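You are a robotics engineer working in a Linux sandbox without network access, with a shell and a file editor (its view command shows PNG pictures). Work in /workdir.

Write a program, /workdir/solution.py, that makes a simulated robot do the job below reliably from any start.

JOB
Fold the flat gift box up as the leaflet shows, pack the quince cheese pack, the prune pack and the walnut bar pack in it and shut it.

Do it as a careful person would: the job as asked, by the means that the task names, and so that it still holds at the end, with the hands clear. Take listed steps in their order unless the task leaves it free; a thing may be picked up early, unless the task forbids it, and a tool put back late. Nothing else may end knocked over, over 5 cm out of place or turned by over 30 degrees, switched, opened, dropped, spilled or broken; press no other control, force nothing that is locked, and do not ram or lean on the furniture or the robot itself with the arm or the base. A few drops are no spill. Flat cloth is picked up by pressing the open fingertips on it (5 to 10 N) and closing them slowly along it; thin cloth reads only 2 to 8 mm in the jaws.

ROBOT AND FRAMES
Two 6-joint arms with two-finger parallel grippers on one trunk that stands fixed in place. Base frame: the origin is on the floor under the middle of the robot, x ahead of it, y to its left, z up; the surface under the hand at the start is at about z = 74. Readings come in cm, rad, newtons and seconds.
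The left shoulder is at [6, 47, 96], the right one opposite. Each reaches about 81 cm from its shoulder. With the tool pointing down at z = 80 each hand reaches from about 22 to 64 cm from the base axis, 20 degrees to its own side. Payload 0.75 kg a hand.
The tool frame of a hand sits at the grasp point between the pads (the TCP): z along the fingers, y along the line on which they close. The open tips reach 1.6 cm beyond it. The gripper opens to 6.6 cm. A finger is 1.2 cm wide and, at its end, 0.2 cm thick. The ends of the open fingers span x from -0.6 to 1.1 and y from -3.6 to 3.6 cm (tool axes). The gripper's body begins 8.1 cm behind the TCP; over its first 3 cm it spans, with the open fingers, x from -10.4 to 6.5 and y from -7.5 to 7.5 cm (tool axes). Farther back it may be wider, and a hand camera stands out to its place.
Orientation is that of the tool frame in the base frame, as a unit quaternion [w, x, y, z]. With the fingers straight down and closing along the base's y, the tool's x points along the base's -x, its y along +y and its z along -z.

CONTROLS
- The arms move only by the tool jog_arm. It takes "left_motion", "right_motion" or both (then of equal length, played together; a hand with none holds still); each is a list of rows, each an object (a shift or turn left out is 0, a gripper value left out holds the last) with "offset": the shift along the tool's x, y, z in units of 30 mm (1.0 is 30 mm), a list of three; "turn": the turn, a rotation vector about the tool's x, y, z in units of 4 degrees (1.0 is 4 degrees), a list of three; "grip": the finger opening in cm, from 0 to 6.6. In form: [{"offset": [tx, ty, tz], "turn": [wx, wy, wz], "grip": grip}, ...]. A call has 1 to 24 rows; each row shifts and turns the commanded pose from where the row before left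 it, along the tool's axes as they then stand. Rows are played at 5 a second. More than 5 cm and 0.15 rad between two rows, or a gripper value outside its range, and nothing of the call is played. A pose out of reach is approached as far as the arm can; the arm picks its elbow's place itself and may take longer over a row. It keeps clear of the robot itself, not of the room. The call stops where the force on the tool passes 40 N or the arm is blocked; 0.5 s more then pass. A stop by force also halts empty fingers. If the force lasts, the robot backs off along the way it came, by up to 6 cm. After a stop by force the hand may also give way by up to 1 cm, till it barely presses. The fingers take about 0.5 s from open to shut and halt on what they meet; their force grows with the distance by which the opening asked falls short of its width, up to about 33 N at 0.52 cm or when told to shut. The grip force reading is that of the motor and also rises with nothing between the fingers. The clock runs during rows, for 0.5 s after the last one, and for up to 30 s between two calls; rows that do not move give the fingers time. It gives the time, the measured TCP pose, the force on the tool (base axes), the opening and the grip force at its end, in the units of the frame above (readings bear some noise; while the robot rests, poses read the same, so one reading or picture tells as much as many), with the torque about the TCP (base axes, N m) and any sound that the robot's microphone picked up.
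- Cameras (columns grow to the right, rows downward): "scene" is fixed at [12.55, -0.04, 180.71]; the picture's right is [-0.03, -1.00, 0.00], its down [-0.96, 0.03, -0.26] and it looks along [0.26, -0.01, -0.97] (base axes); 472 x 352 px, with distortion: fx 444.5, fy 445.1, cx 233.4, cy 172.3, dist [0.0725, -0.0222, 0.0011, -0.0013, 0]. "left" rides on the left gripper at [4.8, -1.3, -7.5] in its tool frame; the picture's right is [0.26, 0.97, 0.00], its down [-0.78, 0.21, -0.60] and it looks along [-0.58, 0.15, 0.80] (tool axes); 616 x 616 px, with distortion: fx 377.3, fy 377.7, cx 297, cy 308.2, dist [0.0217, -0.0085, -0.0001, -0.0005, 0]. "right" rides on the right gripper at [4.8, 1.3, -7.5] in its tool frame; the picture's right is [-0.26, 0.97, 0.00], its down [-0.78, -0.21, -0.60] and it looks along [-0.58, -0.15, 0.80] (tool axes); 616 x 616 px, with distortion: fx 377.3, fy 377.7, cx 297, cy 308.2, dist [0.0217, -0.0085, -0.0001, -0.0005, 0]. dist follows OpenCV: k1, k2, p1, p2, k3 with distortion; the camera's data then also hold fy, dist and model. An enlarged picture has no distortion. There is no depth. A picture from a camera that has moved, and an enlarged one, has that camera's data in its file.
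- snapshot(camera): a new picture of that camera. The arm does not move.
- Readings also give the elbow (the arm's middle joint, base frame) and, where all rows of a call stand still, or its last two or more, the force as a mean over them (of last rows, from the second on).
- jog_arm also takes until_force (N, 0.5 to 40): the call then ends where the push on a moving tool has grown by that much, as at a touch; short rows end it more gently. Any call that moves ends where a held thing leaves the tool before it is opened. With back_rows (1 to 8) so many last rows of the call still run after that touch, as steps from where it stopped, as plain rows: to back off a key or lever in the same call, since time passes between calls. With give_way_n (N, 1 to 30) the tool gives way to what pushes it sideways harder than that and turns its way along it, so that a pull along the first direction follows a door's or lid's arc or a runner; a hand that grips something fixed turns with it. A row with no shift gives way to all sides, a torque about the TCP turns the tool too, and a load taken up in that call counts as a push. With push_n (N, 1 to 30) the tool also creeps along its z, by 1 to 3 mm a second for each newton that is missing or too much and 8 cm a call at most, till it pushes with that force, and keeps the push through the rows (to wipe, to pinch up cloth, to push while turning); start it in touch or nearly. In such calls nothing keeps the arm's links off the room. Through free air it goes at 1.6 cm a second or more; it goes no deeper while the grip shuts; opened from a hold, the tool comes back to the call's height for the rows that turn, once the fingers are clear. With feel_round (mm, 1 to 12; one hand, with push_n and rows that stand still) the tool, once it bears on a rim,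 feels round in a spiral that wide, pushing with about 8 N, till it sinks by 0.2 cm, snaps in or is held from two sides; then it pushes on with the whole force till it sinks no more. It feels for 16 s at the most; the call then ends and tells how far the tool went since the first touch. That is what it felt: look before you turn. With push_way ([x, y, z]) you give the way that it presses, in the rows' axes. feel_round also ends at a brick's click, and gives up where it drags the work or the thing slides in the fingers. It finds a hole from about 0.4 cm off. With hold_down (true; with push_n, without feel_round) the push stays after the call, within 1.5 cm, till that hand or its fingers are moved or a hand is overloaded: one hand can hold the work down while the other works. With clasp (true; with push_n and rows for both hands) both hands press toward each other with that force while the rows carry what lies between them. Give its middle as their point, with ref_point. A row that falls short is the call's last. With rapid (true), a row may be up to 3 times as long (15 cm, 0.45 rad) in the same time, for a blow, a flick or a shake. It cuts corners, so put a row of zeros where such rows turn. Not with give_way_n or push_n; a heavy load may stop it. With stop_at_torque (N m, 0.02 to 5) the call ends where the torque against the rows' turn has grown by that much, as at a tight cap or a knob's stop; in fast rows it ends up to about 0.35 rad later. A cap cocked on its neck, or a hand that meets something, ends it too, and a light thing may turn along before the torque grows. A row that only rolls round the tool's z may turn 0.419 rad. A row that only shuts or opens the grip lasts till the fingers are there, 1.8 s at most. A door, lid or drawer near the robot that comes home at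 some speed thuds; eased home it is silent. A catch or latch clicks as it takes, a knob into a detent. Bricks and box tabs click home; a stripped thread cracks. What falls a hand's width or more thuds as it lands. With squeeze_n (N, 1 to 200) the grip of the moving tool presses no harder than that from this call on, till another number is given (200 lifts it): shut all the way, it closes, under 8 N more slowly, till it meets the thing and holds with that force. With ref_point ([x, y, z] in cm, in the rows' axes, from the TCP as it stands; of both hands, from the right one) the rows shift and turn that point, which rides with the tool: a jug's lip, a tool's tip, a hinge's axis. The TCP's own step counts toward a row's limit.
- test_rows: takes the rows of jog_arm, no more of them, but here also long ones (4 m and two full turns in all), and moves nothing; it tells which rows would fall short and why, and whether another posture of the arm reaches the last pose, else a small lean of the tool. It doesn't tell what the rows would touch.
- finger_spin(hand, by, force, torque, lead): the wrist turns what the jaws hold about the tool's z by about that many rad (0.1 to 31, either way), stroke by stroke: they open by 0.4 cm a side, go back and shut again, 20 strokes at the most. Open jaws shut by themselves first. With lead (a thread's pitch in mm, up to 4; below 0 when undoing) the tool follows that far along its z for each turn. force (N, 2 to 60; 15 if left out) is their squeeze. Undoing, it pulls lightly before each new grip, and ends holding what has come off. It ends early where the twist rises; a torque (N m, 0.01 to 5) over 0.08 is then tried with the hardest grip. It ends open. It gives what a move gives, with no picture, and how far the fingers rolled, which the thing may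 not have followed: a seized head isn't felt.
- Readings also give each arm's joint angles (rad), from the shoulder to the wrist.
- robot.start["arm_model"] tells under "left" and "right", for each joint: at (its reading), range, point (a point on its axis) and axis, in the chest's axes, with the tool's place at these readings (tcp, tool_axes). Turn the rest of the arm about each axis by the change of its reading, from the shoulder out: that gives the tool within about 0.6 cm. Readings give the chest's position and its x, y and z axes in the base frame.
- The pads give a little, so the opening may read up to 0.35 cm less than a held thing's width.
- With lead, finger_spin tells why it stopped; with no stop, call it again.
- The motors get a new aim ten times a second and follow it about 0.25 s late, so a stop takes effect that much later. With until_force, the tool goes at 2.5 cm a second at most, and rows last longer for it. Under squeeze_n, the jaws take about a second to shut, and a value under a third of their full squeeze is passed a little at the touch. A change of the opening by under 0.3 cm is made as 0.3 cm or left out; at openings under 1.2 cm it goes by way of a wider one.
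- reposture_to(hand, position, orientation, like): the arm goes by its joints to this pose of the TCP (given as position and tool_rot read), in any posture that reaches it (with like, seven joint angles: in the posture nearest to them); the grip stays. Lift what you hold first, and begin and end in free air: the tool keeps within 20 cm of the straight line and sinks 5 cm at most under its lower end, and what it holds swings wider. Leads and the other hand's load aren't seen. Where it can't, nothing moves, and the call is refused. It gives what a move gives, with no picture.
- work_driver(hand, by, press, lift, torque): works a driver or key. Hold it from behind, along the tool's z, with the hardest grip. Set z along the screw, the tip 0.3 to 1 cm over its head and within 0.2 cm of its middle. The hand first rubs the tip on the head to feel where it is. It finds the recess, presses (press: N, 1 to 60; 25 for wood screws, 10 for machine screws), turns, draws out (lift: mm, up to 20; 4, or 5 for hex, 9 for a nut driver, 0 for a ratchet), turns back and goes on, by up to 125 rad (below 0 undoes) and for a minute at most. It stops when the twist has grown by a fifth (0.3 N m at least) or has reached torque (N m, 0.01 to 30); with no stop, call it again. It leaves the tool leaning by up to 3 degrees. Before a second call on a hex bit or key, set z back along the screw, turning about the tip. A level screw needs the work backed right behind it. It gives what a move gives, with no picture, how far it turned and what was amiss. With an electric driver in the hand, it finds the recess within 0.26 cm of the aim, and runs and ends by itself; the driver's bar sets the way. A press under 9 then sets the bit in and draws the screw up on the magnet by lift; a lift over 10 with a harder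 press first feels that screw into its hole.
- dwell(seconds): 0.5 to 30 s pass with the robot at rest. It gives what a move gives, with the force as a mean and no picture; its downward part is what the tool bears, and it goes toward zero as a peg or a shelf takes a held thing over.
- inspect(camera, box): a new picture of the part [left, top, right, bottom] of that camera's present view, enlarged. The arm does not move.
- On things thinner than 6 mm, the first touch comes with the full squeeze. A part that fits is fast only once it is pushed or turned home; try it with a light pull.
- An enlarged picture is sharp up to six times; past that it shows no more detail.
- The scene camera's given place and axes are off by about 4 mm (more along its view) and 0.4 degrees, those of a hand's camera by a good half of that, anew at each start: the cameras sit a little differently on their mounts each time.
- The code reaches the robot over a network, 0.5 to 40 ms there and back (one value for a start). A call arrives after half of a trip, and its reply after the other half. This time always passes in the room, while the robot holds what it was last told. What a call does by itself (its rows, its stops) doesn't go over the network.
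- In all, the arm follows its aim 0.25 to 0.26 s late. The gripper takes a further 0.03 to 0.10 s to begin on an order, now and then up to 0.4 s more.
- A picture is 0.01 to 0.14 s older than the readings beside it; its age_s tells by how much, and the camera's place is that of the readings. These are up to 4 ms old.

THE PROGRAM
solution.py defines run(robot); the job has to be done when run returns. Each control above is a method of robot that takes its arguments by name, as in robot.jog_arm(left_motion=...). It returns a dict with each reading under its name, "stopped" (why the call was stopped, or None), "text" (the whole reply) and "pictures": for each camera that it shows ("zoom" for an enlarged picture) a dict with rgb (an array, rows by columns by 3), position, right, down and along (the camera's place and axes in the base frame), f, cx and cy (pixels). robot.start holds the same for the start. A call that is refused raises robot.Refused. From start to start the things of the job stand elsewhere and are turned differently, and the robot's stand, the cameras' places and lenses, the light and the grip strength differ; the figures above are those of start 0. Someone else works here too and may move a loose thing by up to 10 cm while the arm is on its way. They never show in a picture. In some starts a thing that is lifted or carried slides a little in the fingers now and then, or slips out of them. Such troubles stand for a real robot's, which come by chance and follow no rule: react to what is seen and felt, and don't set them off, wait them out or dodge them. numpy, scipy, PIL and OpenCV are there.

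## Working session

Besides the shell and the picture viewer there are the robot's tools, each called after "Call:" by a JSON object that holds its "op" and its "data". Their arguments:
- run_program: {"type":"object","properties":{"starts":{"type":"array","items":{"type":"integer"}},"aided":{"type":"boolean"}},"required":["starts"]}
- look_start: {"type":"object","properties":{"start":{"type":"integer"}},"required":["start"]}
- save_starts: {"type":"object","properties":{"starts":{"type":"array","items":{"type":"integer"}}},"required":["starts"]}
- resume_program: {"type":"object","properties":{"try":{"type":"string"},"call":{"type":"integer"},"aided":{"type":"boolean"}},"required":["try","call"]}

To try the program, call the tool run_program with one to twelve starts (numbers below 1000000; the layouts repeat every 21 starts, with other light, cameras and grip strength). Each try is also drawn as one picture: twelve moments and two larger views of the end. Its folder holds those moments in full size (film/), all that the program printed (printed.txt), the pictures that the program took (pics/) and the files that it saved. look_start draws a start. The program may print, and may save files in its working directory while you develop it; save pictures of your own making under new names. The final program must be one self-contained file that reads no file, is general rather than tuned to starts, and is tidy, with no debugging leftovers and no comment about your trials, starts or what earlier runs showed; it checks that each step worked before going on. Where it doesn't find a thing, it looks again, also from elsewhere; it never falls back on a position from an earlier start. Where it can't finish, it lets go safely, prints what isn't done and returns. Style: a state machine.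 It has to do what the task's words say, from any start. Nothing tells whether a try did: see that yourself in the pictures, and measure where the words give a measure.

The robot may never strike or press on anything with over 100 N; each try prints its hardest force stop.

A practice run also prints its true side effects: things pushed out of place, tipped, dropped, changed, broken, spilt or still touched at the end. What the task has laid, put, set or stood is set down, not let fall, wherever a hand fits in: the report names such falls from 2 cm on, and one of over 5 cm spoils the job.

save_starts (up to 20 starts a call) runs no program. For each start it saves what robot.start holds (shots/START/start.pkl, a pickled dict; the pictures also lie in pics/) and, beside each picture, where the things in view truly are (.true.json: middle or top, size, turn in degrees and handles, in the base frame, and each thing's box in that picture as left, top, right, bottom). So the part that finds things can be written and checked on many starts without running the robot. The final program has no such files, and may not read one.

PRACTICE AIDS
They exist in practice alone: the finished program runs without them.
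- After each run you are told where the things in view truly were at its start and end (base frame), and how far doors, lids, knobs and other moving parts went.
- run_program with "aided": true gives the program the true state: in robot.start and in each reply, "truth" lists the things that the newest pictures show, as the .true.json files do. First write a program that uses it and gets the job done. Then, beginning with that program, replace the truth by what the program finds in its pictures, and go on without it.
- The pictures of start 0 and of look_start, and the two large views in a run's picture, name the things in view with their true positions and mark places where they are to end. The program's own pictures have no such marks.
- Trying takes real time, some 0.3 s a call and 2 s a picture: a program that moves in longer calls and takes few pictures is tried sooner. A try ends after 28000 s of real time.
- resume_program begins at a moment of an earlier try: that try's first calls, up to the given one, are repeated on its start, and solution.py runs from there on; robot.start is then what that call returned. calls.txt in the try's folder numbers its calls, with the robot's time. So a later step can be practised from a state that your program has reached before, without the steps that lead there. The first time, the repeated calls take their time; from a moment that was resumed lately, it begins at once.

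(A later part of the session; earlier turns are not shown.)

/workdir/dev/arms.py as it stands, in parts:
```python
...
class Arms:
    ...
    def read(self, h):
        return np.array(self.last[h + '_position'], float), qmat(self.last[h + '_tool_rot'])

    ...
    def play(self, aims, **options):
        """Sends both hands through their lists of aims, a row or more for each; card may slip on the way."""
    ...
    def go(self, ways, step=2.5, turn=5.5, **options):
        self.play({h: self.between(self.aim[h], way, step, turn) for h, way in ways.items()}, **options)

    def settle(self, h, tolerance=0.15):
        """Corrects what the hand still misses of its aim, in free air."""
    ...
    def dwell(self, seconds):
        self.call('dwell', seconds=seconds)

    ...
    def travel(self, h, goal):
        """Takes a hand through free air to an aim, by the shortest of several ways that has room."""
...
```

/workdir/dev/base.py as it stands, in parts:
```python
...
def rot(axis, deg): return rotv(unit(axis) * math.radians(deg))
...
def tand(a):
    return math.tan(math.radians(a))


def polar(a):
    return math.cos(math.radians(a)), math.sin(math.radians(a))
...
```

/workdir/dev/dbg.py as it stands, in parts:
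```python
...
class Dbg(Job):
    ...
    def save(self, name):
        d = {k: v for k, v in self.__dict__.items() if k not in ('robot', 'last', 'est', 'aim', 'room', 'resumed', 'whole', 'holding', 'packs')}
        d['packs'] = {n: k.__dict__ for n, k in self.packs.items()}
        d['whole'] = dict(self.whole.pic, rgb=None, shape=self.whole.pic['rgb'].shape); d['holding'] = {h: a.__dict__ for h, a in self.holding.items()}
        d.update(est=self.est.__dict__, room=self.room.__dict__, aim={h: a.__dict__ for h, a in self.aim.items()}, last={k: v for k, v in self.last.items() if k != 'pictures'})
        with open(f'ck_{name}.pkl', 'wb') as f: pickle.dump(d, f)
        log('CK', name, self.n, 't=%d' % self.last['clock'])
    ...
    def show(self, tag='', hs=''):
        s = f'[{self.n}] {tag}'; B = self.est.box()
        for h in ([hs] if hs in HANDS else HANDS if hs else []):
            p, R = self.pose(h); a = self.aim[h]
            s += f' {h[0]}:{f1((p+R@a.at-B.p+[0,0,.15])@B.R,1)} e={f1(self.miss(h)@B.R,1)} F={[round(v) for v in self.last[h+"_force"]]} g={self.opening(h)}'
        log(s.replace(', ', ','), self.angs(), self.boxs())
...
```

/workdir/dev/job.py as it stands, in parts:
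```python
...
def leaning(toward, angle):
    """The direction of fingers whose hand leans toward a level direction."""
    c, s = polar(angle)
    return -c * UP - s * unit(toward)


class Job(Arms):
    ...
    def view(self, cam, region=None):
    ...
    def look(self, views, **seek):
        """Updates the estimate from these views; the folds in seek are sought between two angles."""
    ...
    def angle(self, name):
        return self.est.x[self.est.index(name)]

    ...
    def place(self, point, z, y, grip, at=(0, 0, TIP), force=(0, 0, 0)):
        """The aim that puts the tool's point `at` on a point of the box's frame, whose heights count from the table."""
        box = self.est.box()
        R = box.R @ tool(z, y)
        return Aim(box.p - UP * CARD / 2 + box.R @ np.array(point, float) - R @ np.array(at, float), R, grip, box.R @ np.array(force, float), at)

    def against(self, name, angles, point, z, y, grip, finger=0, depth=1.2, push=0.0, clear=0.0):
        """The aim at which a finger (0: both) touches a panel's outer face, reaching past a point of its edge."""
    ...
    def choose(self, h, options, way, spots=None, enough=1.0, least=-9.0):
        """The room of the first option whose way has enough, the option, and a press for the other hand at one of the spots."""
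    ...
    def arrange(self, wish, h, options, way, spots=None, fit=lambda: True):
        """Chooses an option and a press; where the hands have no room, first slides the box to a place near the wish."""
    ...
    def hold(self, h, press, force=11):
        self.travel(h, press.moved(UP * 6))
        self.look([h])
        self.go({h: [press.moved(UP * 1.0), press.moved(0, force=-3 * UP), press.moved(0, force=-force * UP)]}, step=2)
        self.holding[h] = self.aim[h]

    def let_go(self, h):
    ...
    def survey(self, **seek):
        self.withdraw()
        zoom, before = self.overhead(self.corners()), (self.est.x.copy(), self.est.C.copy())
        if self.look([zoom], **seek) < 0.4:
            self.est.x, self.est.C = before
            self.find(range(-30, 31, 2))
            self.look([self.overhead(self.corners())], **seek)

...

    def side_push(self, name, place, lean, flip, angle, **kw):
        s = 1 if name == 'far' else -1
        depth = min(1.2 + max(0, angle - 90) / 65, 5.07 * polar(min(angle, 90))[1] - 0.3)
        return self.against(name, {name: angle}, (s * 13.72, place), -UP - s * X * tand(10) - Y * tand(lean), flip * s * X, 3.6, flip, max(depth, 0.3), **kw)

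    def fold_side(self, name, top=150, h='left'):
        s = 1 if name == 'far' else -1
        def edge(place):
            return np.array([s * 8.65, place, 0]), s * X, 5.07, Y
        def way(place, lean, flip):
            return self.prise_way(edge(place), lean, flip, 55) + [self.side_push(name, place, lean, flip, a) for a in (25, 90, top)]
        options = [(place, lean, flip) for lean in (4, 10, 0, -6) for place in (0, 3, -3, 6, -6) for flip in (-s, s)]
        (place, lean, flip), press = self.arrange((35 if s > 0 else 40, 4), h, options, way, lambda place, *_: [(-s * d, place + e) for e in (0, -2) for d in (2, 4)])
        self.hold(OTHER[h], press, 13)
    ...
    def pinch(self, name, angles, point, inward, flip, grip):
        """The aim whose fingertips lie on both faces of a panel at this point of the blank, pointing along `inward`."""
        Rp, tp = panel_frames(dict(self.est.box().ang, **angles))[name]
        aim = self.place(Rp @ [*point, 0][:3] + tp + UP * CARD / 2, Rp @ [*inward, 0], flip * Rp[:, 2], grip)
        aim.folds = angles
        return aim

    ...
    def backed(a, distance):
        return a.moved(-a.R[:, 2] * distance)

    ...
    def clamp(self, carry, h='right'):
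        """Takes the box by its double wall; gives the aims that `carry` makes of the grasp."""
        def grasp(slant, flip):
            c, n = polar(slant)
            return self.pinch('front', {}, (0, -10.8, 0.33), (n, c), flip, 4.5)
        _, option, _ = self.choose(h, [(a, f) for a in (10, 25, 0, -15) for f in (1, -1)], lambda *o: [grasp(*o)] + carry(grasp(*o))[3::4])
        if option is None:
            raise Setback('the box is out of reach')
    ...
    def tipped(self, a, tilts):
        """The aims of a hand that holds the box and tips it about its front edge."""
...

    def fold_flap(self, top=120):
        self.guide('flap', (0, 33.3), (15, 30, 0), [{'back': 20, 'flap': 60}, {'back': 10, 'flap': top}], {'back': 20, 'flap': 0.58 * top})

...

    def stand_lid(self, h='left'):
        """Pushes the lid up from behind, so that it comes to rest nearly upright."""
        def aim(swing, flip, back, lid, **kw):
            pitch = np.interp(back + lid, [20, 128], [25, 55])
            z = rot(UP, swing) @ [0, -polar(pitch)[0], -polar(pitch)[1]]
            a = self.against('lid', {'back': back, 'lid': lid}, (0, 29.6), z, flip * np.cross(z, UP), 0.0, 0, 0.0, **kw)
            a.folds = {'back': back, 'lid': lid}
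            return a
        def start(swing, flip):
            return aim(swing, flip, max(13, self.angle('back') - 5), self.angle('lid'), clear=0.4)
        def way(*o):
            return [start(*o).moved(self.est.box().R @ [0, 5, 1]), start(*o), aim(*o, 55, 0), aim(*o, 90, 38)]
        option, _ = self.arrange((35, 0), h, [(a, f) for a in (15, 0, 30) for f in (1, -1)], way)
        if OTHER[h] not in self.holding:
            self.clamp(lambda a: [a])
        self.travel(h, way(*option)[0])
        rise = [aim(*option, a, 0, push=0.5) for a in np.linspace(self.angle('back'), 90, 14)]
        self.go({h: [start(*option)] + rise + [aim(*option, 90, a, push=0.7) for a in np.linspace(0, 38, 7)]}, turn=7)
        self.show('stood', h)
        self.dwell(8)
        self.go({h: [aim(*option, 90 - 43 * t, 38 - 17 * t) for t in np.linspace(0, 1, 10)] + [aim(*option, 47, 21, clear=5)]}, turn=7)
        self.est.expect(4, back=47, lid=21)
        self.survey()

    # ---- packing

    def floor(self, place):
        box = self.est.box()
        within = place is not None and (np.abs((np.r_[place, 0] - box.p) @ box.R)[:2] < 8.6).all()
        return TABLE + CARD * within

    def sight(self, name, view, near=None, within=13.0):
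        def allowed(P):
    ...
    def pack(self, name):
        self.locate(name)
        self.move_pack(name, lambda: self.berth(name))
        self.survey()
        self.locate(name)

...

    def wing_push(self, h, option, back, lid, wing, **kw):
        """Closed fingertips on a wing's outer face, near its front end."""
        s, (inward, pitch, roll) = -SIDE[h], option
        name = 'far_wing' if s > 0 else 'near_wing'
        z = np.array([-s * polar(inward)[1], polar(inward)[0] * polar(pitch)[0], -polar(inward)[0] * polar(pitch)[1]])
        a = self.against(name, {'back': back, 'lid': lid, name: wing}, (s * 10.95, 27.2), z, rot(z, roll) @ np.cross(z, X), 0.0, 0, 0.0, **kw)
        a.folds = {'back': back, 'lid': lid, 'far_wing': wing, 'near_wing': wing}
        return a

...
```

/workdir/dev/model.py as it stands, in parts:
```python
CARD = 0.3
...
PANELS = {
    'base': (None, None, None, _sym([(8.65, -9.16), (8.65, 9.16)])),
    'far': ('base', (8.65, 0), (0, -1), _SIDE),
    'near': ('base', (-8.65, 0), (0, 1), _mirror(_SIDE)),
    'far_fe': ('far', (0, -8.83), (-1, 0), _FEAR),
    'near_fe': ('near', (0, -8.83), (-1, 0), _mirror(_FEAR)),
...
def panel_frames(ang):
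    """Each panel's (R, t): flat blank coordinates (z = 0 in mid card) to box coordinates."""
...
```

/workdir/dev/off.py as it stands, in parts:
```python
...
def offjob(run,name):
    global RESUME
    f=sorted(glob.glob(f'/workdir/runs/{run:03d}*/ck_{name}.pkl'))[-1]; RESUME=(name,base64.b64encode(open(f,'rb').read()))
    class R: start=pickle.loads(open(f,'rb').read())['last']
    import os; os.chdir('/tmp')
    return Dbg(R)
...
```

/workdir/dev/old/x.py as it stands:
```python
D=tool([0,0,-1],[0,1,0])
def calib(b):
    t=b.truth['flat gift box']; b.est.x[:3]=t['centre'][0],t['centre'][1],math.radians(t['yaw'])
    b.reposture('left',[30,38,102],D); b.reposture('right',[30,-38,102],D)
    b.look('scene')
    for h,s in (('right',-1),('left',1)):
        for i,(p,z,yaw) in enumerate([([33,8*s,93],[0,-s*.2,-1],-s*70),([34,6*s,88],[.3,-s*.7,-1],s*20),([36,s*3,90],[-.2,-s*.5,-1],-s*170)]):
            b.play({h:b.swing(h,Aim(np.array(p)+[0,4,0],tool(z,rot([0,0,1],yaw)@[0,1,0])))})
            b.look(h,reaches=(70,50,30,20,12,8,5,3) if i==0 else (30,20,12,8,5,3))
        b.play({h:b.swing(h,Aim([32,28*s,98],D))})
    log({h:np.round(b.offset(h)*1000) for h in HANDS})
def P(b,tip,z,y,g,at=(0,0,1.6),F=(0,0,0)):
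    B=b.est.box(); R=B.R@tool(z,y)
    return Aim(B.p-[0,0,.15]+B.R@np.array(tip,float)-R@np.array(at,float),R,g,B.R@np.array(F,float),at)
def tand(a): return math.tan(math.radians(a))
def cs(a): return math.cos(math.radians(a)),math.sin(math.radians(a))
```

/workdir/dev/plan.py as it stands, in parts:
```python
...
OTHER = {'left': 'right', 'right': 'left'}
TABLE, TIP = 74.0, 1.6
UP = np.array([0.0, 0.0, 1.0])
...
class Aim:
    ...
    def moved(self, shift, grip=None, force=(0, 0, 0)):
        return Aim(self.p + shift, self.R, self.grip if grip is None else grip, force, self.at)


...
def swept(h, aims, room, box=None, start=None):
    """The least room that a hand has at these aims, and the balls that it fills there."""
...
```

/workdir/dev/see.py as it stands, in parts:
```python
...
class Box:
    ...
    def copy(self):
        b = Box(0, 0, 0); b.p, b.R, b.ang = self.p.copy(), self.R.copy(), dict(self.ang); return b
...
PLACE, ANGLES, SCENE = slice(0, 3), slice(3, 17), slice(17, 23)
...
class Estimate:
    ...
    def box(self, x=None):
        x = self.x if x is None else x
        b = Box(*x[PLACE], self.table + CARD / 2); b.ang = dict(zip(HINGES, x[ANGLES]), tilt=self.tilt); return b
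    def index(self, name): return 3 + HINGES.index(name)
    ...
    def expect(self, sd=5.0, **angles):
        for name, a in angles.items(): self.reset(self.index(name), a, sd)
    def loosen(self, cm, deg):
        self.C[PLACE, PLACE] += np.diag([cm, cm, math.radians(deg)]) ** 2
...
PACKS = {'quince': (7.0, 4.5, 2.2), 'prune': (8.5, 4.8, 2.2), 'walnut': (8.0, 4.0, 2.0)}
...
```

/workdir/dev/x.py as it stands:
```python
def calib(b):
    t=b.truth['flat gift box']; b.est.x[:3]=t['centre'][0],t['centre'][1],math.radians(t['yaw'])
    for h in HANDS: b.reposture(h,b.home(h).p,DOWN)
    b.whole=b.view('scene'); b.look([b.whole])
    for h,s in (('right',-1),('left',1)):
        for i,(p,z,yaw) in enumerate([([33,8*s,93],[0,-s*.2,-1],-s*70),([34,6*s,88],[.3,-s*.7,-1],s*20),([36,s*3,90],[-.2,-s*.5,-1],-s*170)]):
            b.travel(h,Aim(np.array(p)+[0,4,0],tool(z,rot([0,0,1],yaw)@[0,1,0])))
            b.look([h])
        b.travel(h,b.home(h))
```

View /tmp/a.png

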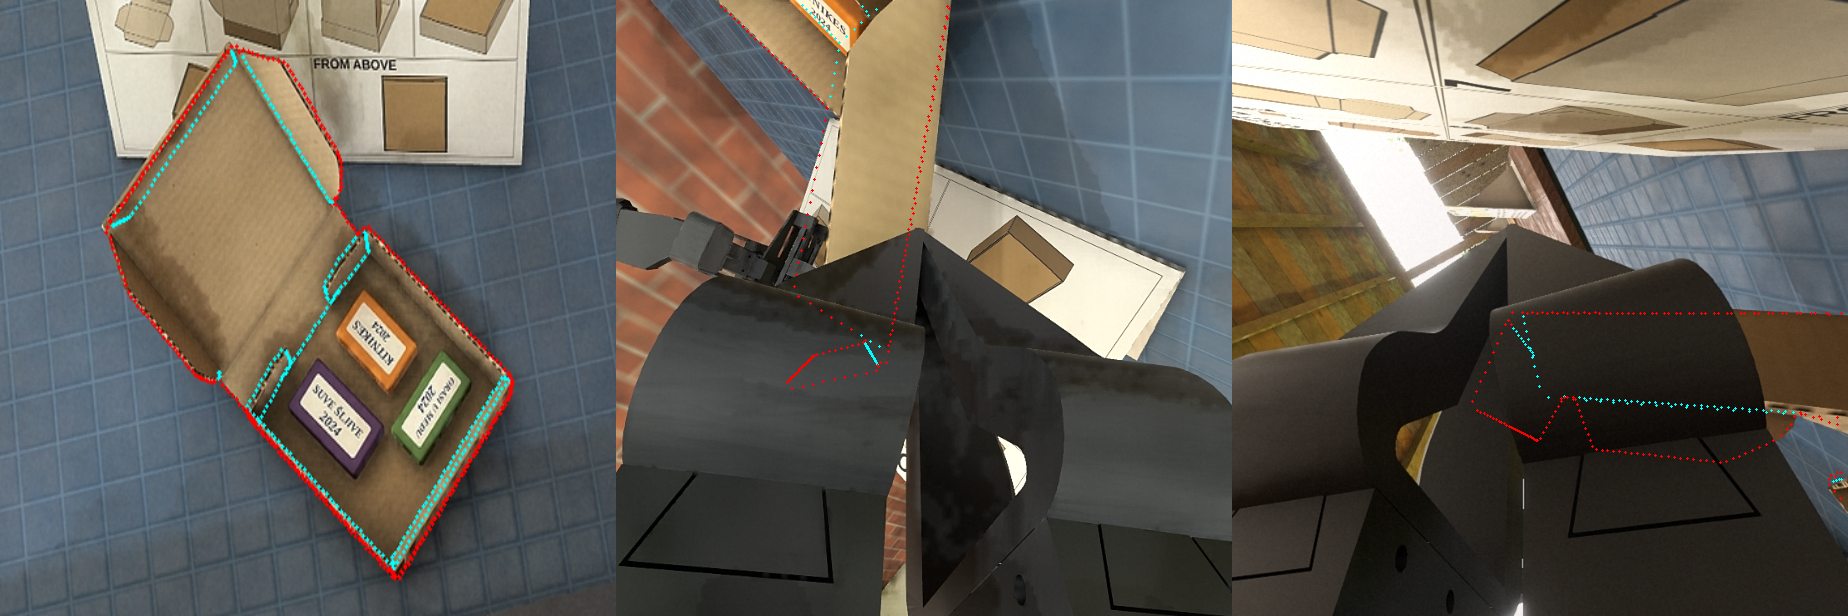

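```bash
cd /workdir/dev
python3 - <<'E'
s=open('job.py').read()
a=s.index("    def side_push("); b=s.index("    def fold_side(")
s=s[:a]+'''    def side_push(self, name, place, lean, flip, angle, **kw):
        """The outer finger on a side or a wing, to push it over inward."""
        s, crease, edge = -PANELS[name][2][1], PANELS[name][1][0], max(PANELS[name][3], key=lambda c: abs(c[0]))[0]
        depth = min(1.2 + max(0, angle - 90) / 65, abs(edge - crease) * polar(min(angle, 90))[1] - 0.3)
        return self.against(name, {name: angle, 'back': 0, 'lid': 0}, (edge, place), -UP - s * X * tand(10) - Y * tand(lean), flip * s * X, 3.6, flip, max(depth, 0.3), **kw)

'''+s[b:]
a=s.index("    def fold_flap(");
s=s[:a]+'''    def crease_wing(self, name, top=156, h='left'):
        """Lays a wing over onto the lid, so that it springs back no farther than upright."""
        outward = self.est.box().R @ X * -PANELS[name][2][1]
        def way(*o):
            aims = [self.side_push(name, *o, a) for a in (60, 90, top)]
            return [aims[0].moved(outward + UP * 5)] + aims
        flat = self.est.x.copy()
        self.est.expect(2, back=0, lid=0)
        options = [(place, lean, flip) for lean in (15, 25, 5) for place in (24, 26, 22) for flip in (1, -1)]
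        option, press = self.arrange((35, 0), h, options, way, lambda *_: [(0, 16), (0, 15), (-2, 15)])
        self.est.x[ANGLES] = flat[ANGLES]
        if OTHER[h] not in self.holding:
            self.hold(OTHER[h], press, 13)
        self.est.expect(2, back=0, lid=0)
        self.travel(h, way(*option)[0])
        self.look([h])
        def push(angle, **kw):
            return self.side_push(name, *option, angle, **kw)
        a = min(self.angle(name), 85)
        self.go({h: [push(a).moved(outward), push(a)] + [push(b, push=min(2.5, (b - a) / 20)) for b in np.linspace(a, top, 20)]})
        self.show('over', h)
        self.dwell(10)
        self.go({h: [push(b) for b in np.linspace(top, 80, 10)] + [push(80).moved(UP * 5)]})
        self.est.loosen(0.3, 1)
        self.est.expect(5, **{name: 0.595 * top})
        self.look([h])

'''+s[a:]
a=s.index("    def wing_push(")
s=s[:a]+'''    def tuck(self, flip, lid, flap, **kw):
        """One fingertip on the flap and the other over the lid's front edge."""
        z, y = np.array([0, polar(55)[0], -polar(55)[1]]), np.array([0, polar(55)[1], polar(55)[0]])
        a = self.against('flap', {'back': 88, 'lid': lid, 'flap': flap}, (0, 33.9), z, flip * y, 3.7, -flip, 0.0, **kw)
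        a.folds = {'back': 88, 'lid': lid, 'flap': flap}
        return a

    def block(self, flip, push=0.0, clear=0.0):
        """Both fingertips behind the back wall."""
        return self.against('back', {'back': 90}, (0, 13.0), leaning(Y, 30), flip * X, 6.6, 0, 0.0, push, clear)

    def lower_lid(self):
        def aim(flip, back, lid, **kw):
            a = self.against('lid', {'back': back, 'lid': lid}, (0, np.interp(lid, [38, 68], [27, 23.5])), leaning(Y, np.interp(back + lid, [50, 158], [50, 25])), flip * X, 4.0, 0, 0.0, **kw)
            a.folds = {'back': back, 'lid': lid}
            return a
        def rest():
            return self.angle('back'), self.angle('lid')
        (flip,), _ = self.arrange((35, 0), 'left', [(1,), (-1,)], lambda f: [aim(f, *rest(), clear=5), aim(f, *rest()), aim(f, 90, 38), aim(f, 90, 68)])
        self.travel('left', aim(flip, *rest(), clear=5))
        self.look(['left'])
        self.go({'left': [aim(flip, *np.array(rest()) * (1 - t) + t * np.array([90, 30]), push=0.5) for t in np.linspace(0, 1, 14)]}, turn=7)
        self.show('upright', 'left')
        for a in (38, 46, 54, 68):
            self.go({'left': [aim(flip, 90, a, push=1.0)]}, step=0.8)
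            self.show('lower', 'left')
        self.est.loosen(0.5, 1.5)
        self.est.expect(3, back=88, lid=68)

    def tuck_flap(self):
        _, (flip,), _ = self.choose('right', [(1,), (-1,)], lambda f: [self.tuck(f, 68, 66), self.tuck(f, 82, 100)])
        self.travel('right', self.backed(self.tuck(flip, self.angle('lid'), self.angle('flap')), 6))
        self.look(['right'])
        lid, flap = self.angle('lid'), self.angle('flap')
        self.go({'right': [self.tuck(flip, lid, flap, clear=0.3)]}, step=1.5)
        self.settle('right')
        self.show('astride', 'both')
        side = 1 if self.aim['left'].R[:, 1] @ self.est.box().R[:, 0] > 0 else -1
        self.go({'left': [self.aim['left'].moved(UP * 2), self.block(side, clear=2).moved(UP * 5), self.block(side, clear=1.0)]})
        self.show('behind', 'both')
        self.view('right')
        self.go({'left': [self.block(side)]})
        steps = np.linspace(0, 1, 10)
        self.play({'right': [self.tuck(flip, lid + (71 - lid) * t, flap + (104 - flap) * t, push=2.5 * t) for t in steps], 'left': [self.block(side, 3 * t) for t in steps]})
        self.show('tucked', 'both')
        self.view('right')
        self.go({'right': [self.tuck(flip, 71 + 11 * t, 104 - 4 * t, push=2.5) for t in steps]})
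        self.show('lowered', 'both')
        self.view('right')
        self.dwell(3)
        self.go({'right': [self.backed(self.tuck(flip, 82, 92), 6)], 'left': [self.block(side)]})
        self.show('off', 'both')
        self.est.expect(3, back=88, lid=82, flap=84)
        self.go({'left': [self.block(side, clear=1.0), self.block(side, clear=2.0).moved(UP * 6)]})

    def press_lid(self, h='right'):
        def aim(flip, height, force=0.0):
            return self.place([0, -6.0, height], leaning(-Y, 15), flip * X, 6.6, force=-force * UP)
        _, (flip,), _ = self.choose(h, [(1,), (-1,)], lambda f: [aim(f, 5.5)])
        self.travel(h, aim(flip, 12))
        self.look([h])
        self.go({h: [aim(flip, 8, 1), aim(flip, 5.5, 3), aim(flip, 5.5, 7)]}, step=0.7)
        self.show('press', h)
        self.dwell(10)
        self.go({h: [aim(flip, 5.6), aim(flip, 11)]})
        self.est.expect(2, back=89, lid=90, flap=86, far_wing=90, near_wing=90)
        self.survey()
'''
open('job.py','w').write(s)
E
cat > /tmp/c3.py <<'E'
exec(open('/workdir/dev/off.py').read())
b=offjob(38,'flap'); self=b
for back in (12,19):
 for swing in (0,20,40,60):
  for p0 in (25,35):
    def aim(swing, flip, back, lid, **kw):
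            pitch = np.interp(back + lid, [20, 128], [p0, 55])
            z = rot(UP, swing) @ [0, -polar(pitch)[0], -polar(pitch)[1]]
            a = self.against('lid', {'back': back, 'lid': lid}, (0, 29.6), z, flip * np.cross(z, UP), 0.0, 0, 0.0, **kw)
            a.folds = {'back': back, 'lid': lid}
            return a
    print(back,swing,p0,[[round(float(swept('left',[a],b.room,b.est.box())[0]),1) for a in (aim(swing,f,back,0).moved([0,5,1]),aim(swing,f,back,0),aim(swing,f,55,0),aim(swing,f,90,38))] for f in(1,-1)])
E
python3 /tmp/c3.py
```

```text
12 0 25 [[-1.3, -2.3, 7.4, 5.3], [1.3, 0.3, 7.5, 5.3]]
12 0 35 [[0.8, -0.2, 6.8, 5.3], [2.7, 1.7, 7.4, 5.3]]
12 20 25 [[-1.7, -2.7, 5.5, 2.9], [-0.2, -1.2, 5.5, 2.9]]
12 20 35 [[0.3, -0.7, 5.1, 2.9], [0.9, -0.0, 5.1, 2.9]]
12 40 25 [[-2.6, -3.6, 2.9, -0.5], [-0.6, -1.0, 2.9, 2.0]]
12 40 35 [[-1.2, -2.2, 1.8, -0.5], [-1.7, -0.8, 1.8, 2.0]]
12 60 25 [[-4.5, -5.5, -1.5, 3.5], [-1.9, -2.9, -1.6, 3.5]]
12 60 35 [[-2.6, -3.6, -1.3, 3.5], [-0.8, -1.8, -1.4, 3.5]]
19 0 25 [[1.4, 0.4, 7.4, 5.3], [2.5, 2.0, 7.5, 5.3]]
19 0 35 [[3.7, 2.7, 6.8, 5.3], [3.5, 3.3, 7.4, 5.3]]
19 20 25 [[1.1, 0.1, 5.5, 2.9], [0.7, -0.2, 5.5, 2.9]]
19 20 35 [[3.3, 2.3, 5.1, 2.9], [2.2, 1.3, 5.1, 2.9]]
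19 40 25 [[0.4, -0.6, 2.9, -0.5], [-1.8, -0.8, 2.9, 2.0]]
19 40 35 [[2.3, 1.3, 1.8, -0.5], [-0.6, -1.7, 1.8, 2.0]]
19 60 25 [[-1.8, -2.8, -1.5, 3.5], [-0.3, -0.3, -1.6, 3.5]]
19 60 35 [[0.1, -0.9, -1.3, 3.5], [-0.5, -0.8, -1.4, 3.5]]
```

```bash
cd /workdir/dev; python3 - <<'E'
s=open('job.py').read()
a=s.index("    def stand_lid("); b=s.index("    # ---- packing")
s=s[:a]+'''    def stand_lid(self, h='left', tilt=8):
        """Pushes the lid up from behind, so that it comes to rest nearly upright."""
        def aim(swing, flip, back, lid, tipped=0, **kw):
            pitch = np.interp(back + lid, [20, 128], [28, 55])
            z = rot(UP, swing) @ [0, -polar(pitch)[0], -polar(pitch)[1]]
            folds = {'back': back, 'lid': lid, 'tilt': tipped}
            a = self.against('lid', folds, (0, 29.6), z, flip * np.cross(z, UP), 0.0, 0, 0.0, **kw)
            a.folds = folds
            return a
        def start(*o):
            return aim(*o, self.angle('back'), self.angle('lid'), tilt, clear=1.5)
        def way(*o):
            return [start(*o).moved(self.est.box().R @ [0, 5, 1]), start(*o), aim(*o, 55, 0), aim(*o, 90, 38)]
        option, _ = self.arrange((35, 0), h, [(a, f) for a in (0, 15, 30) for f in (-1, 1)], way)
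        tipping = self.clamp(lambda a: self.tipped(a, np.linspace(0, tilt, 6)))
        self.play({OTHER[h]: tipping})
        self.est.tilt = tilt
        self.travel(h, way(*option)[0])
        self.go({h: [start(*option), aim(*option, self.angle('back'), 0, tilt)]})
        self.show('under', h)
        self.play({OTHER[h]: tipping[::-1]})
        self.est.tilt = 0.0
        rise = [aim(*option, a, 0, push=0.5) for a in np.linspace(self.angle('back') + 2 * tilt, 90, 14)]
        self.go({h: rise + [aim(*option, 90, a, push=0.7) for a in np.linspace(0, 38, 7)]}, turn=7)
        self.show('stood', h)
        self.dwell(8)
        self.go({h: [aim(*option, 90 - 48 * t, 38 - 22 * t) for t in np.linspace(0, 1, 10)] + [aim(*option, 42, 16, clear=5)]}, turn=7)
        self.est.expect(4, back=42, lid=16)
        self.survey()

'''+s[b:]
s=s.replace('''            return self.pinch('front', {}, (0, -10.8, 0.33), (n, c), flip, 4.5)
        _, option''','''            return self.pinch('front', {}, (0, -10.8, 0.33), (n, c), flip, 4.5)
        self.let_go(h)
        _, option''')
open('job.py','w').write(s)
E
cat > e1.py <<'E'
CHEAT=True
def run(robot):
    b = Dbg(robot); b.room.least_y=-4.0
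    b.crease_wing('far_wing'); b.crease_wing('near_wing'); b.survey(); b.save('creased')
    b.stand_lid(); b.save('stood')
    for n in PACKS: b.pack(n)
    b.save('packed')
    b.lower_lid(); b.save('lowered')
    b.tuck_flap(); b.save('tucked')
    b.press_lid(); b.save('shut')
E
./mk x.py e1.py 38 flap
```

```text
resume 038_start5 call 290
```

Call:
{"op": "resume_program", "data": {"try": "038_start5", "call": 290, "aided": true}}

```text
start 5: the program ran to its end; ended at 1038 s after 164 calls; force stops 0; side effects: none; picture: runs/040_start5/film.png
truly, at the start (base frame, cm): flat gift box middle [33.8, 5.1, 74.1], turned -8.0 degrees; quince cheese pack middle [29.9, -26.1, 75.1], turned -164.0 degrees; flat gift box inside top [33.8, 5.3, 74.3], turned -8.0 degrees; prune pack middle [32.3, -41.4, 75.1], turned -73.0 degrees; walnut bar pack middle [42.2, -21.0, 75.0], turned 80.0 degrees; flat gift box front wall middle [32.1, -6.5, 74.1], turned to -0.0 degrees (shut 90.0, open 0.0); flat gift box wall top middle [31.7, -9.3, 74.1], turned to -0.0 degrees (shut 90.0, open 0.0); flat gift box left front ear middle [21.0, -4.9, 74.1], turned to -0.0 degrees (shut 90.0, open 0.0); flat gift box left side middle [22.6, 6.7, 74.1], turned to 0.0 degrees (shut 90.0, open 0.0); flat gift box inner wall middle [31.3, -12.1, 74.1], turned to 0.0 degrees (shut 90.0, open 0.0); flat gift box right front ear middle [43.2, -8.1, 74.1], turned to -0.0 degrees (shut 90.0, open 0.0); flat gift box right side middle [44.9, 3.6, 74.1], turned to 0.0 degrees (shut 90.0, open 0.0); flat gift box back wall middle [35.4, 16.8, 74.1], turned to -0.0 degrees (shut 90.0, open 0.0); flat gift box left back ear middle [24.3, 18.3, 74.1], turned to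 0.0 degrees (shut 90.0, open 0.0); flat gift box right back ear middle [46.5, 15.1, 74.1], turned to 0.0 degrees (shut 90.0, open 0.0); flat gift box lid middle [37.0, 27.9, 74.1], turned to 0.0 degrees (shut 90.0, open 0.0)
truly, at the end (base frame, cm): flat gift box middle [37.4, -2.7, 74.1], turned 0.0 degrees; quince cheese pack middle [40.8, 0.9, 75.4], turned 90.0 degrees; flat gift box inside top [37.4, -2.5, 74.3], turned 0.0 degrees; prune pack middle [34.1, 0.1, 75.4], turned -89.0 degrees; walnut bar pack middle [40.1, -6.7, 75.3], turned 0.0 degrees; flat gift box lid flap middle [37.3, 6.8, 95.9], turned to 72.6 degrees (shut 90.0, open 0.0); flat gift box lid middle [37.3, 9.3, 86.7], turned to 43.0 degrees (shut 90.0, open 0.0); flat gift box left lid wing middle [29.1, 7.2, 86.9], turned to 89.4 degrees (shut 90.0, open 0.0); flat gift box wall top middle [37.5, -11.5, 79.3], turned to 84.3 degrees (shut 90.0, open 0.0); flat gift box right lid wing middle [45.7, 7.3, 86.9], turned to 84.8 degrees (shut 90.0, open 0.0); flat gift box left front ear middle [31.7, -11.5, 76.8], turned to 89.6 degrees (shut 90.0, open 0.0); flat gift box front wall middle [37.5, -11.8, 76.7], turned to 89.5 degrees (shut 90.0, open 0.0); flat gift box inner wall middle [37.5, -11.1, 76.8], turned to 94.9 degrees (shut 90.0, open 0.0); flat gift box back wall middle [37.3, 8.1, 76.1], turned to 50.1 degrees (shut 90.0, open 0.0); flat gift box left back ear middle [31.5, 6.3, 76.7], turned to 86.3 degrees (shut 90.0, open 0.0); flat gift box right back ear middle [43.2, 6.4, 76.7], turned to 86.4 degrees (shut 90.0, open 0.0)
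truly, parts that move: flat gift box front wall turns from 90 (shut) to 0 (open) degrees: -0 at the start, -0 to 89.9 on the way, 89.5 at the end; flat gift box wall top turns from 90 (shut) to 0 (open) degrees: -0 at the start, -0 to 85.5 on the way, 84.3 at the end; flat gift box left front ear turns from 90 (shut) to 0 (open) degrees: -0 at the start, -0 to 89.6 on the way, 89.6 at the end; flat gift box left side turns from 90 (shut) to 0 (open) degrees: 0 at the start, 0 to 89 on the way, 89 at the end; flat gift box inner wall turns from 90 (shut) to 0 (open) degrees: 0 at the start, 0 to 95.4 on the way, 94.9 at the end; flat gift box right front ear turns from 90 (shut) to 0 (open) degrees: -0 at the start, -0 to 89.6 on the way, 89.6 at the end; flat gift box right side turns from 90 (shut) to 0 (open) degrees: 0 at the start, 0 to 89.3 on the way, 89.1 at the end; flat gift box back wall turns from 90 (shut) to 0 (open) degrees: -0 at the start, -0 to 90.5 on the way, 50.1 at the end
```

```bash
cd /workdir/dev; ./l | grep -v "pack "
```

```text
   choose left -0.4 (24, 15, 1) [-2.0, 15.0, 0.6, 0.2, 0.7, -0.7]
   place (np.float64(1.5652382239198628), (np.float64(34.0), np.float64(0.0), 0.0))
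[292] look r* 0.28 38 d=[-0.2,-0.7,-0.3] WRONG {back: -0/19}  
[295] look l* 0.29 15 d=[-0.2,-0.6,-0.2]   
[298] dragged l:[-2.0,16.7,0.6] e=[-0.2,0.1,0.0] F=[-5,8,6] g=4.96 r:[-1.1,-8.1,1.2] e=[-0.1,0.4,0.7] F=[6,9,-2] g=5.0 back=0 front=89 lid=0 flap=67 box=34.5,1.5,1
[303] look s* 0.39 211 d=[-0.2,-0.5,0.0] WRONG {back: 18/1} back=1 front=90 lid=-1 box=34.5,1.4,1
   find [34.5, 1.0, 0.07] 0.75
[305] look s* 0.41 217 d=[-0.2,-0.5,0.3] WRONG {back: 18/1}  
   choose left 1.2 (24, 15, 1) [-2.0, 15.0, 0.5, 0.2, 0.5, -0.8]
[307] look r* 0.01 1 d=[-0.2,-0.5,0.3] WRONG {back: 20/1}  
[310] look l 0.66 41 d=[-0.1,-0.4,-0.0]  back=0 lid=0 box=34.5,1.3,1
[311] over l:[5.6,23.1,2.6] e=[0.6,-0.3,0.7] F=[11,-2,-1] g=3.63 far_wing=141 
[314] look l 0.80 108 d=[-0.3,-0.2,-0.5]  far_wing=85 
   choose left -1.0 (22, 25, 1) [-2.0, 15.0, 0.4, 0.2, 0.4, -0.9]
   place (np.float64(1.4583657868980893), (np.float64(37.0), np.float64(-2.0), 0.0))
[316] look r* 0.59 76 d=[-0.3,0.3,-0.8]   box=35.0,0.3,2
[319] look l 0.66 47 d=[-0.3,0.2,-0.8]   
[322] dragged l:[2.6,19.4,0.5] e=[-0.3,-0.2,-0.0] F=[-5,4,8] g=5.0 r:[2.1,-5.6,0.5] e=[-0.3,-0.1,0.1] F=[-3,-2,-1] g=5.0  box=37.2,-2.0,1
[327] look s 0.68 362 d=[-0.3,-0.5,-0.4]   box=37.3,-2.0,1
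   choose left 1.1 (24, 5, 1) [-0.0, 16.0, 0.5, 0.3, 0.5, -0.8]
[329] look r* 0.45 47 d=[-0.3,-0.5,-0.4]   
[332] look l* 0.27 10 d=[-0.3,-0.3,-0.4]   box=37.3,-2.1,1
[333] over l:[-5.3,23.4,2.0] e=[-0.2,-0.4,0.2] F=[-10,4,6] g=3.63 near_wing=149 
[336] look l* 0.29 33 d=[-0.5,-0.3,-0.2] WRONG {near_wing: 94/90} near_wing=90 
[340] look s* 0.59 341 d=[-0.3,-0.5,-0.4]   box=37.3,-2.0,1
CK creased 340 t=854
   choose left 0.6 (0, -1) 
[342] look r* 0.40 48 d=[-0.3,-0.5,-0.5]   
[346] clamp r:[-0.1,-9.0,1.8] e=[-0.1,-0.2,-0.0] F=[-3,-2,7] g=0.81 inner=95 top=86 box=37.3,-2.1,1
[350] under l:[0.1,29.0,4.2] e=[0.1,-0.5,0.4] F=[4,0,-8] g=0.0 back=6 lid=-1 top=85 box=37.2,-2.1,1 tilt 7
[352] stood l:[0.6,0.2,18.7] e=[0.6,0.2,1.2] F=[-8,14,2] g=0.0 back=90 near_be=90 lid=34 flap=66 box=37.8,-2.2,0
[358] look s 0.66 402 d=[-0.3,-0.5,-0.7] WRONG {top: 88/84} back=42 near_be=85 lid=15 flap=67 far_be=86 top=84 box=37.5,-1.8,1
CK stood 358 t=901
[367] grasp r:[-7.9,-24.0,0.7] e=[-0.0,0.1,0.1] F=[0,0,3] g=4.44  
[369] look r 0.68 78 d=[-0.3,-0.5,-0.7]   
[373] down r:[3.5,3.6,1.0] e=[0.2,-0.1,0.1] F=[0,2,6] g=4.48  
[377] look s 0.69 409 d=[-0.3,-0.5,-0.8]   
[388] grasp r:[-5.5,-39.4,0.5] e=[-0.0,0.2,0.0] F=[3,1,4] g=4.74  
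[391] look r 0.87 23 d=[-0.3,-0.5,-0.8]   
[395] down r:[-3.3,2.8,0.9] e=[0.1,-0.1,0.1] F=[5,9,8] g=4.74  
[399] look s 0.69 408 d=[-0.3,-0.5,-0.8]   
[410] grasp r:[4.6,-19.2,0.5] e=[-0.0,0.1,0.2] F=[-1,-3,4] g=3.92  
[412] look r 0.80 45 d=[-0.3,-0.5,-0.8]   
[416] down r:[3.0,-4.1,0.8] e=[0.2,-0.1,0.2] F=[1,2,7] g=3.92  
[420] look s 0.62 366 d=[-0.3,-0.3,0.0]  back=41 box=37.5,-2.0,0
CK packed 422 t=977
   choose left 5.1 (1,) 
[424] look l* 0.51 92 d=[-0.3,-0.3,0.0]   
[425] upright l:[0.1,3.0,17.4] e=[0.1,-0.2,0.9] F=[-7,10,0] g=3.96 back=90 near_be=90 lid=27 far_be=90 
[426] lower l:[0.1,1.4,16.4] e=[0.1,-0.2,0.9] F=[-7,9,0] g=3.96 lid=35 
[427] lower l:[0.1,0.5,14.7] e=[0.1,-0.4,1.0] F=[-8,10,1] g=3.96 lid=43 
[428] lower l:[0.2,0.1,12.7] e=[0.2,-0.4,0.9] F=[-7,10,2] g=4.0 lid=50 far_wing=87 
[429] lower l:[0.2,0.0,9.9] e=[0.2,-0.6,1.0] F=[-7,11,3] g=3.96 lid=63 box=37.6,-1.9,0
CK lowered 429 t=990
[431] look r* 0.45 66 d=[-0.2,-0.5,0.1] WRONG {far_be: 85/90, near_be: 85/90, lid: 67/63}  
[434] astride l:[0.1,0.1,9.8] e=[0.2,-0.6,0.9] F=[-5,7,3] g=3.96 r:[-0.0,-7.9,12.3] e=[-0.0,0.0,0.2] F=[1,0,3] g=3.7  
[435] behind l:[0.2,10.4,4.7] e=[0.2,-0.4,0.7] F=[-6,6,3] g=6.59 r:[-0.0,-7.9,12.3] e=[-0.0,0.0,0.1] F=[1,0,3] g=3.7 lid=61 flap=68 box=37.5,-1.9,0
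[438] tucked l:[0.3,9.3,4.8] e=[0.3,-0.6,0.8] F=[-4,8,4] g=6.59 r:[0.1,-6.9,9.3] e=[0.1,0.1,0.5] F=[-6,-8,4] g=3.74 lid=64 flap=118 box=37.6,-2.2,1
[440] lowered l:[0.3,9.2,4.8] e=[0.3,-0.6,0.8] F=[-5,8,3] g=6.59 r:[0.1,-7.2,6.4] e=[0.1,0.4,0.8] F=[0,-2,6] g=3.74 lid=75 flap=123 far_wing=88 box=37.6,-2.3,1
[443] off l:[0.1,9.1,4.7] e=[0.1,-0.7,0.8] F=[-5,5,3] g=6.59 r:[0.1,-11.3,11.3] e=[0.1,0.1,0.7] F=[7,6,-4] g=3.66 back=87 near_be=89 lid=57 flap=73 far_be=89 far_wing=87 box=37.4,-2.7,0
CK tucked 444 t=1010
[446] look r* 0.50 94 d=[-0.3,-0.5,0.2] WRONG {far_be: 90/87, near_be: 90/86, back: 91/51, lid: 84/43, flap: 84/73} back=51 near_be=86 lid=43 far_be=87 far_wing=85 
[447] press r:[-0.4,-6.1,5.2] e=[-0.4,-0.1,-0.3] F=[0,2,3] g=6.55 back=52 near_wing=89 
[452] look s* 0.34 163 d=[-0.3,-0.4,0.2] WRONG {back: 88/50, lid: 88/43, far_wing: 90/85, flap: 86/73} back=50 far_be=86 
   find [37.0, -3.0, 0.0] 0.53
[454] look s* 0.36 172 d=[-0.3,-0.4,0.2] WRONG {back: 89/50, lid: 90/43, far_wing: 90/85, flap: 86/73}  
CK shut 454 t=1037
```

```bash
cd /workdir/dev; python3 - <<'E'
s=open('job.py').read()
a=s.index("    def side_push("); b=s.index("    def fold_side(")
s=s[:a]+'''    def side_push(self, name, place, lean, flip, angle, **kw):
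        s = 1 if name == 'far' else -1
        depth = min(1.2 + max(0, angle - 90) / 65, 5.07 * polar(min(angle, 90))[1] - 0.3)
        return self.against(name, {name: angle}, (s * 13.72, place), -UP - s * X * tand(10) - Y * tand(lean), flip * s * X, 3.6, flip, max(depth, 0.3), **kw)

'''+s[b:]
a=s.index("    def crease_wing("); b=s.index("    def fold_flap(")
s=s[:a]+'''    def crease_wing(self, name, h='left'):
        """One fingertip holds the lid down and the other lays a wing over it, so that the wing springs back to upright only."""
        s = 1 if name == 'far_wing' else -1
        def aim(lean, flip, back, grip=6.6, inset=3.6, height=0.0, force=0.0):
            Rp, tp = panel_frames({'back': back})['lid']
            point = Rp @ [s * (8.25 - inset), 23, CARD / 2 + 0.6 * polar(abs(lean))[1] + height] + tp + UP * CARD / 2
            a = self.place(point, -UP + s * X * tand(20) - Y * tand(lean), flip * s * X, grip, (0, -flip * grip / 2, TIP), -force * UP)
            a.folds = {'back': back}
            return a
        def way(*o):
            return [aim(*o, self.angle('back'), inset=2.8, height=7), aim(*o, self.angle('back'), inset=2.2, height=0.6), aim(*o, 0), aim(*o, 0, 2.1)]
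        option, _ = self.arrange((35, 0), h, [(a, f) for a in (5, 15, -5) for f in (1, -1)], way)
        self.travel(h, way(*option)[0])
        self.look([h])
        back = self.angle('back')
        self.go({h: [aim(*option, back, inset=2.3, height=2.5), way(*option)[1], aim(*option, 0.8 * back), aim(*option, 0, height=0.8)]}, step=1.5)
        self.settle(h)
        self.go({h: [aim(*option, 0, force=7)]})
        self.show('lid down', h)
        self.play({h: [aim(*option, 0, g, force=8) for g in np.linspace(6.6, 2.1, 11)]})
        self.show('over', h)
        self.dwell(10)
        self.play({h: [aim(*option, 0, g, force=6) for g in np.linspace(2.1, 6.6, 6)]})
        self.go({h: [aim(*option, 0), aim(*option, 12, inset=3.2, height=6)]})
        self.est.loosen(0.3, 1)
        self.est.expect(5, back=6, **{name: 92})
        self.look([h])

'''+s[b:]
s=s.replace("""        tipping = self.clamp(lambda a: self.tipped(a, np.linspace(0, tilt, 6)))
""","""        tipping = self.clamp(lambda a: self.tipped(a, np.linspace(0, tilt, 6)))
""")
s=s.replace("""        self.let_go(h)
        _, option, _ = self.choose(h, [(a, f) for a in (10, 25, 0, -15)""","""        if h in self.holding and self.holding[h].grip == 0:
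            return carry(self.holding[h])
        self.let_go(h)
        _, option, _ = self.choose(h, [(a, f) for a in (10, 25, 0, -15)""")
a=s.index("    def tuck(self"); b=s.index("    def block(")
s=s[:a]+'''    def tuck(self, flip, lid, flap, force=0.0):
        """One fingertip on the flap and the other on the lid, astride the crease between them."""
        frames = panel_frames({'back': 89, 'lid': lid, 'flap': flap})
        (Rl, _), (Rf, tf) = frames['lid'], frames['flap']
        z, y = np.array([0, polar(55)[0], -polar(55)[1]]), np.array([0, polar(55)[1], polar(55)[0]])
        reach = (3.0 * y @ -Rl[:, 2] + CARD / 2 * (Rf[:, 2] @ Rl[:, 2] - 1)) / (Rf[:, 1] @ Rl[:, 2])
        point = Rf @ [0, 31.3 + reach, -CARD / 2] + tf + 3.0 * y + UP * CARD / 2
        a = self.place(point, z, flip * y, 3.0, (0, flip * 1.5, TIP), force * z)
        a.folds = {'back': 89, 'lid': lid, 'flap': flap}
        return a

    def lid_press(self, flip, lid, pitch, grip, force=0.0):
        """The rear fingertip on the lid, near its front edge."""
        Rl, tl = panel_frames({'back': 89, 'lid': lid})['lid']
        z, y = np.array([0, polar(pitch)[0], -polar(pitch)[1]]), np.array([0, polar(pitch)[1], polar(pitch)[0]])
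        return self.place(Rl @ [0, 28.9, -CARD / 2] + tl + UP * CARD / 2, z, flip * y, grip, (0, flip * grip / 2, TIP), -force * UP)

'''+s[b:]
a=s.index("    def tuck_flap(self"); 
s=s[:a]+'''    def tuck_flap(self):
        _, (flip,), _ = self.choose('right', [(1,), (-1,)], lambda f: [self.tuck(f, 68, 66), self.tuck(f, 84, 95), self.lid_press(f, 91, 85, 5.0)])
        self.travel('right', self.backed(self.tuck(flip, self.angle('lid'), self.angle('flap')), 6))
        self.look(['right'])
        lid, flap = self.angle('lid'), self.angle('flap')
        self.go({'right': [self.backed(self.tuck(flip, lid, flap), 0.3)]}, step=1.5)
        self.settle('right')
        self.show('astride', 'both')
        side = 1 if self.aim['left'].R[:, 1] @ self.est.box().R[:, 0] > 0 else -1
        self.go({'left': [self.aim['left'].moved(UP * 2), self.block(side, clear=2).moved(UP * 5), self.block(side, clear=1.2)]})
        self.settle('left')
        self.go({'left': [self.block(side, clear=0.2)]})
        self.show('behind', 'both')
        steps = np.linspace(0, 1, 10)
        self.go({'right': [self.tuck(flip, lid + (71 - lid) * t, flap + (104 - flap) * t, 2 * t) for t in steps]})
        self.settle('right')
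        self.show('tucked', 'both')
        self.go({'right': [self.tuck(flip, 71 + 8 * t, 104 - 2 * t, 2) for t in steps[::2]]})
        self.show('entering', 'both')
        self.go({'right': [self.tuck(flip, 79 + 5 * t, 102 - 8 * t, 2) for t in steps[::2]]})
        self.show('lowered', 'both')
        self.play({'right': [self.lid_press(flip, 84 + 2 * t, 55 + 30 * t, 3.0 + 0.4 * round(5 * t), 2) for t in steps]})
        self.show('pivoted', 'both')
        self.go({'right': [self.lid_press(flip, 91, 85, 5.0, 6)]}, step=0.5)
        self.show('pressed', 'both')
        self.dwell(10)
        self.go({'right': [self.lid_press(flip, 90, 85, 5.0), self.lid_press(flip, 90, 85, 5.0).moved(UP * 6)],
                 'left': [self.block(side, clear=1.5), self.block(side, clear=2.0).moved(UP * 6)]})
        self.show('off', 'both')
        self.est.loosen(0.3, 1)
        self.est.expect(2, back=89, lid=90, flap=86, far_wing=90, near_wing=90)
        self.survey()
'''
s=s.replace("""        self.look(['left'])
        self.go({'left': [aim(flip, *np.array""","""        self.look(['left'])
        self.settle('left', 0.3)
        self.go({'left': [aim(flip, *np.array""")
s=s.replace("""        for a in (38, 46, 54, 68):
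            self.go({'left': [aim(flip, 90, a, push=1.0)]}, step=0.8)
            self.show('lower', 'left')
""","""        self.go({'left': [aim(flip, 90, a, push=1.0) for a in np.linspace(30, 68, 16)]})
        self.settle('left', 0.3)
        self.show('lower', 'left')
""")
open('job.py','w').write(s)
E
cat > e1.py <<'E'
CHEAT=True
def run(robot):
    b = Dbg(robot); b.room.least_y=-4.0
    b.clamp(lambda a:[a])
    b.crease_wing('far_wing'); b.crease_wing('near_wing'); b.save('creased')
    b.stand_lid(); b.save('stood')
    for n in PACKS: b.pack(n)
    b.save('packed')
    b.lower_lid(); b.save('lowered')
    b.tuck_flap(); b.save('shut')
    b.dwell(30); b.dwell(30); b.survey()
E
./mk x.py e1.py 38 flap
```

```text
resume 038_start5 call 290
```

Call:
{"op": "resume_program", "data": {"try": "038_start5", "call": 290, "aided": true}}

```text
start 5: the program ran to its end; ended at 765 s after 29 calls; force stops 0; side effects: sweet box front is still touched; sweet box inner is still touched; picture: runs/041_start5/film.png
truly, at the start (base frame, cm): flat gift box middle [33.8, 5.1, 74.1], turned -8.0 degrees; quince cheese pack middle [29.9, -26.1, 75.1], turned -164.0 degrees; flat gift box inside top [33.8, 5.3, 74.3], turned -8.0 degrees; prune pack middle [32.3, -41.4, 75.1], turned -73.0 degrees; walnut bar pack middle [42.2, -21.0, 75.0], turned 80.0 degrees; flat gift box front wall middle [32.1, -6.5, 74.1], turned to -0.0 degrees (shut 90.0, open 0.0); flat gift box wall top middle [31.7, -9.3, 74.1], turned to -0.0 degrees (shut 90.0, open 0.0); flat gift box left front ear middle [21.0, -4.9, 74.1], turned to -0.0 degrees (shut 90.0, open 0.0); flat gift box left side middle [22.6, 6.7, 74.1], turned to 0.0 degrees (shut 90.0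, open 0.0); flat gift box inner wall middle [31.3, -12.1, 74.1], turned to 0.0 degrees (shut 90.0, open 0.0); flat gift box right front ear middle [43.2, -8.1, 74.1], turned to -0.0 degrees (shut 90.0, open 0.0); flat gift box right side middle [44.9, 3.6, 74.1], turned to 0.0 degrees (shut 90.0, open 0.0); flat gift box back wall middle [35.4, 16.8, 74.1], turned to -0.0 degrees (shut 90.0, open 0.0); flat gift box left back ear middle [24.3, 18.3, 74.1], turned to 0.0 degrees (shut 90.0, open 0.0); flat gift box right back ear middle [46.5, 15.1, 74.1], turned to 0.0 degrees (shut 90.0, open 0.0); flat gift box lid middle [37.0, 27.9, 74.1], turned to 0.0 degrees (shut 90.0, open 0.0)
truly, at the end (base frame, cm): flat gift box middle [35.7, 5.3, 74.1], turned -1.0 degrees; quince cheese pack middle [29.9, -26.1, 75.1], turned -164.0 degrees; flat gift box inside top [35.7, 5.5, 74.3], turned -1.0 degrees; prune pack middle [32.3, -41.4, 75.1], turned -73.0 degrees; walnut bar pack middle [42.2, -21.0, 75.0], turned 80.0 degrees; flat gift box inner wall middle [35.5, -3.2, 76.8], turned to 94.7 degrees (shut 90.0, open 0.0); flat gift box front wall middle [35.5, -3.8, 76.7], turned to 90.4 degrees (shut 90.0, open 0.0); flat gift box wall top middle [35.5, -3.5, 79.3], turned to 85.8 degrees (shut 90.0, open 0.0); flat gift box left lid wing middle [27.6, 28.7, 76.1], turned to 77.7 degrees (shut 90.0, open 0.0); flat gift box left side middle [27.0, 5.5, 76.7], turned to 89.1 degrees (shut 90.0, open 0.0); flat gift box right side middle [44.3, 5.1, 76.7], turned to 89.3 degrees (shut 90.0, open 0.0); flat gift box lid middle [36.2, 28.2, 74.2], turned to -0.3 degrees (shut 90.0, open 0.0); flat gift box left back ear middle [30.0, 14.6, 76.7], turned to 83.8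 degrees (shut 90.0, open 0.0); flat gift box lid flap middle [36.4, 37.7, 76.1], turned to 67.3 degrees (shut 90.0, open 0.0); flat gift box back wall middle [35.9, 17.0, 74.2], turned to 0.2 degrees (shut 90.0, open 0.0); flat gift box right back ear middle [41.7, 14.3, 76.7], turned to 84.3 degrees (shut 90.0, open 0.0)
truly, parts that move: flat gift box front wall turns from 90 (shut) to 0 (open) degrees: -0 at the start, -0 to 90.4 on the way, 90.4 at the end; flat gift box wall top turns from 90 (shut) to 0 (open) degrees: -0 at the start, -0 to 85.8 on the way, 85.8 at the end; flat gift box left front ear turns from 90 (shut) to 0 (open) degrees: -0 at the start, -0 to -0 on the way, -0 at the end; flat gift box left side turns from 90 (shut) to 0 (open) degrees: 0 at the start, 0 to 89.1 on the way, 89.1 at the end; flat gift box inner wall turns from 90 (shut) to 0 (open) degrees: 0 at the start, 0 to 94.8 on the way, 94.7 at the end; flat gift box right front ear turns from 90 (shut) to 0 (open) degrees: -0 at the start, -0 to 89.8 on the way, 89.7 at the end; flat gift box right side turns from 90 (shut) to 0 (open) degrees: 0 at the start, 0 to 89.3 on the way, 89.3 at the end; flat gift box back wall turns from 90 (shut) to 0 (open) degrees: -0 at the start, -0.1 to 19.2 on the way, 0.2 at the end
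```

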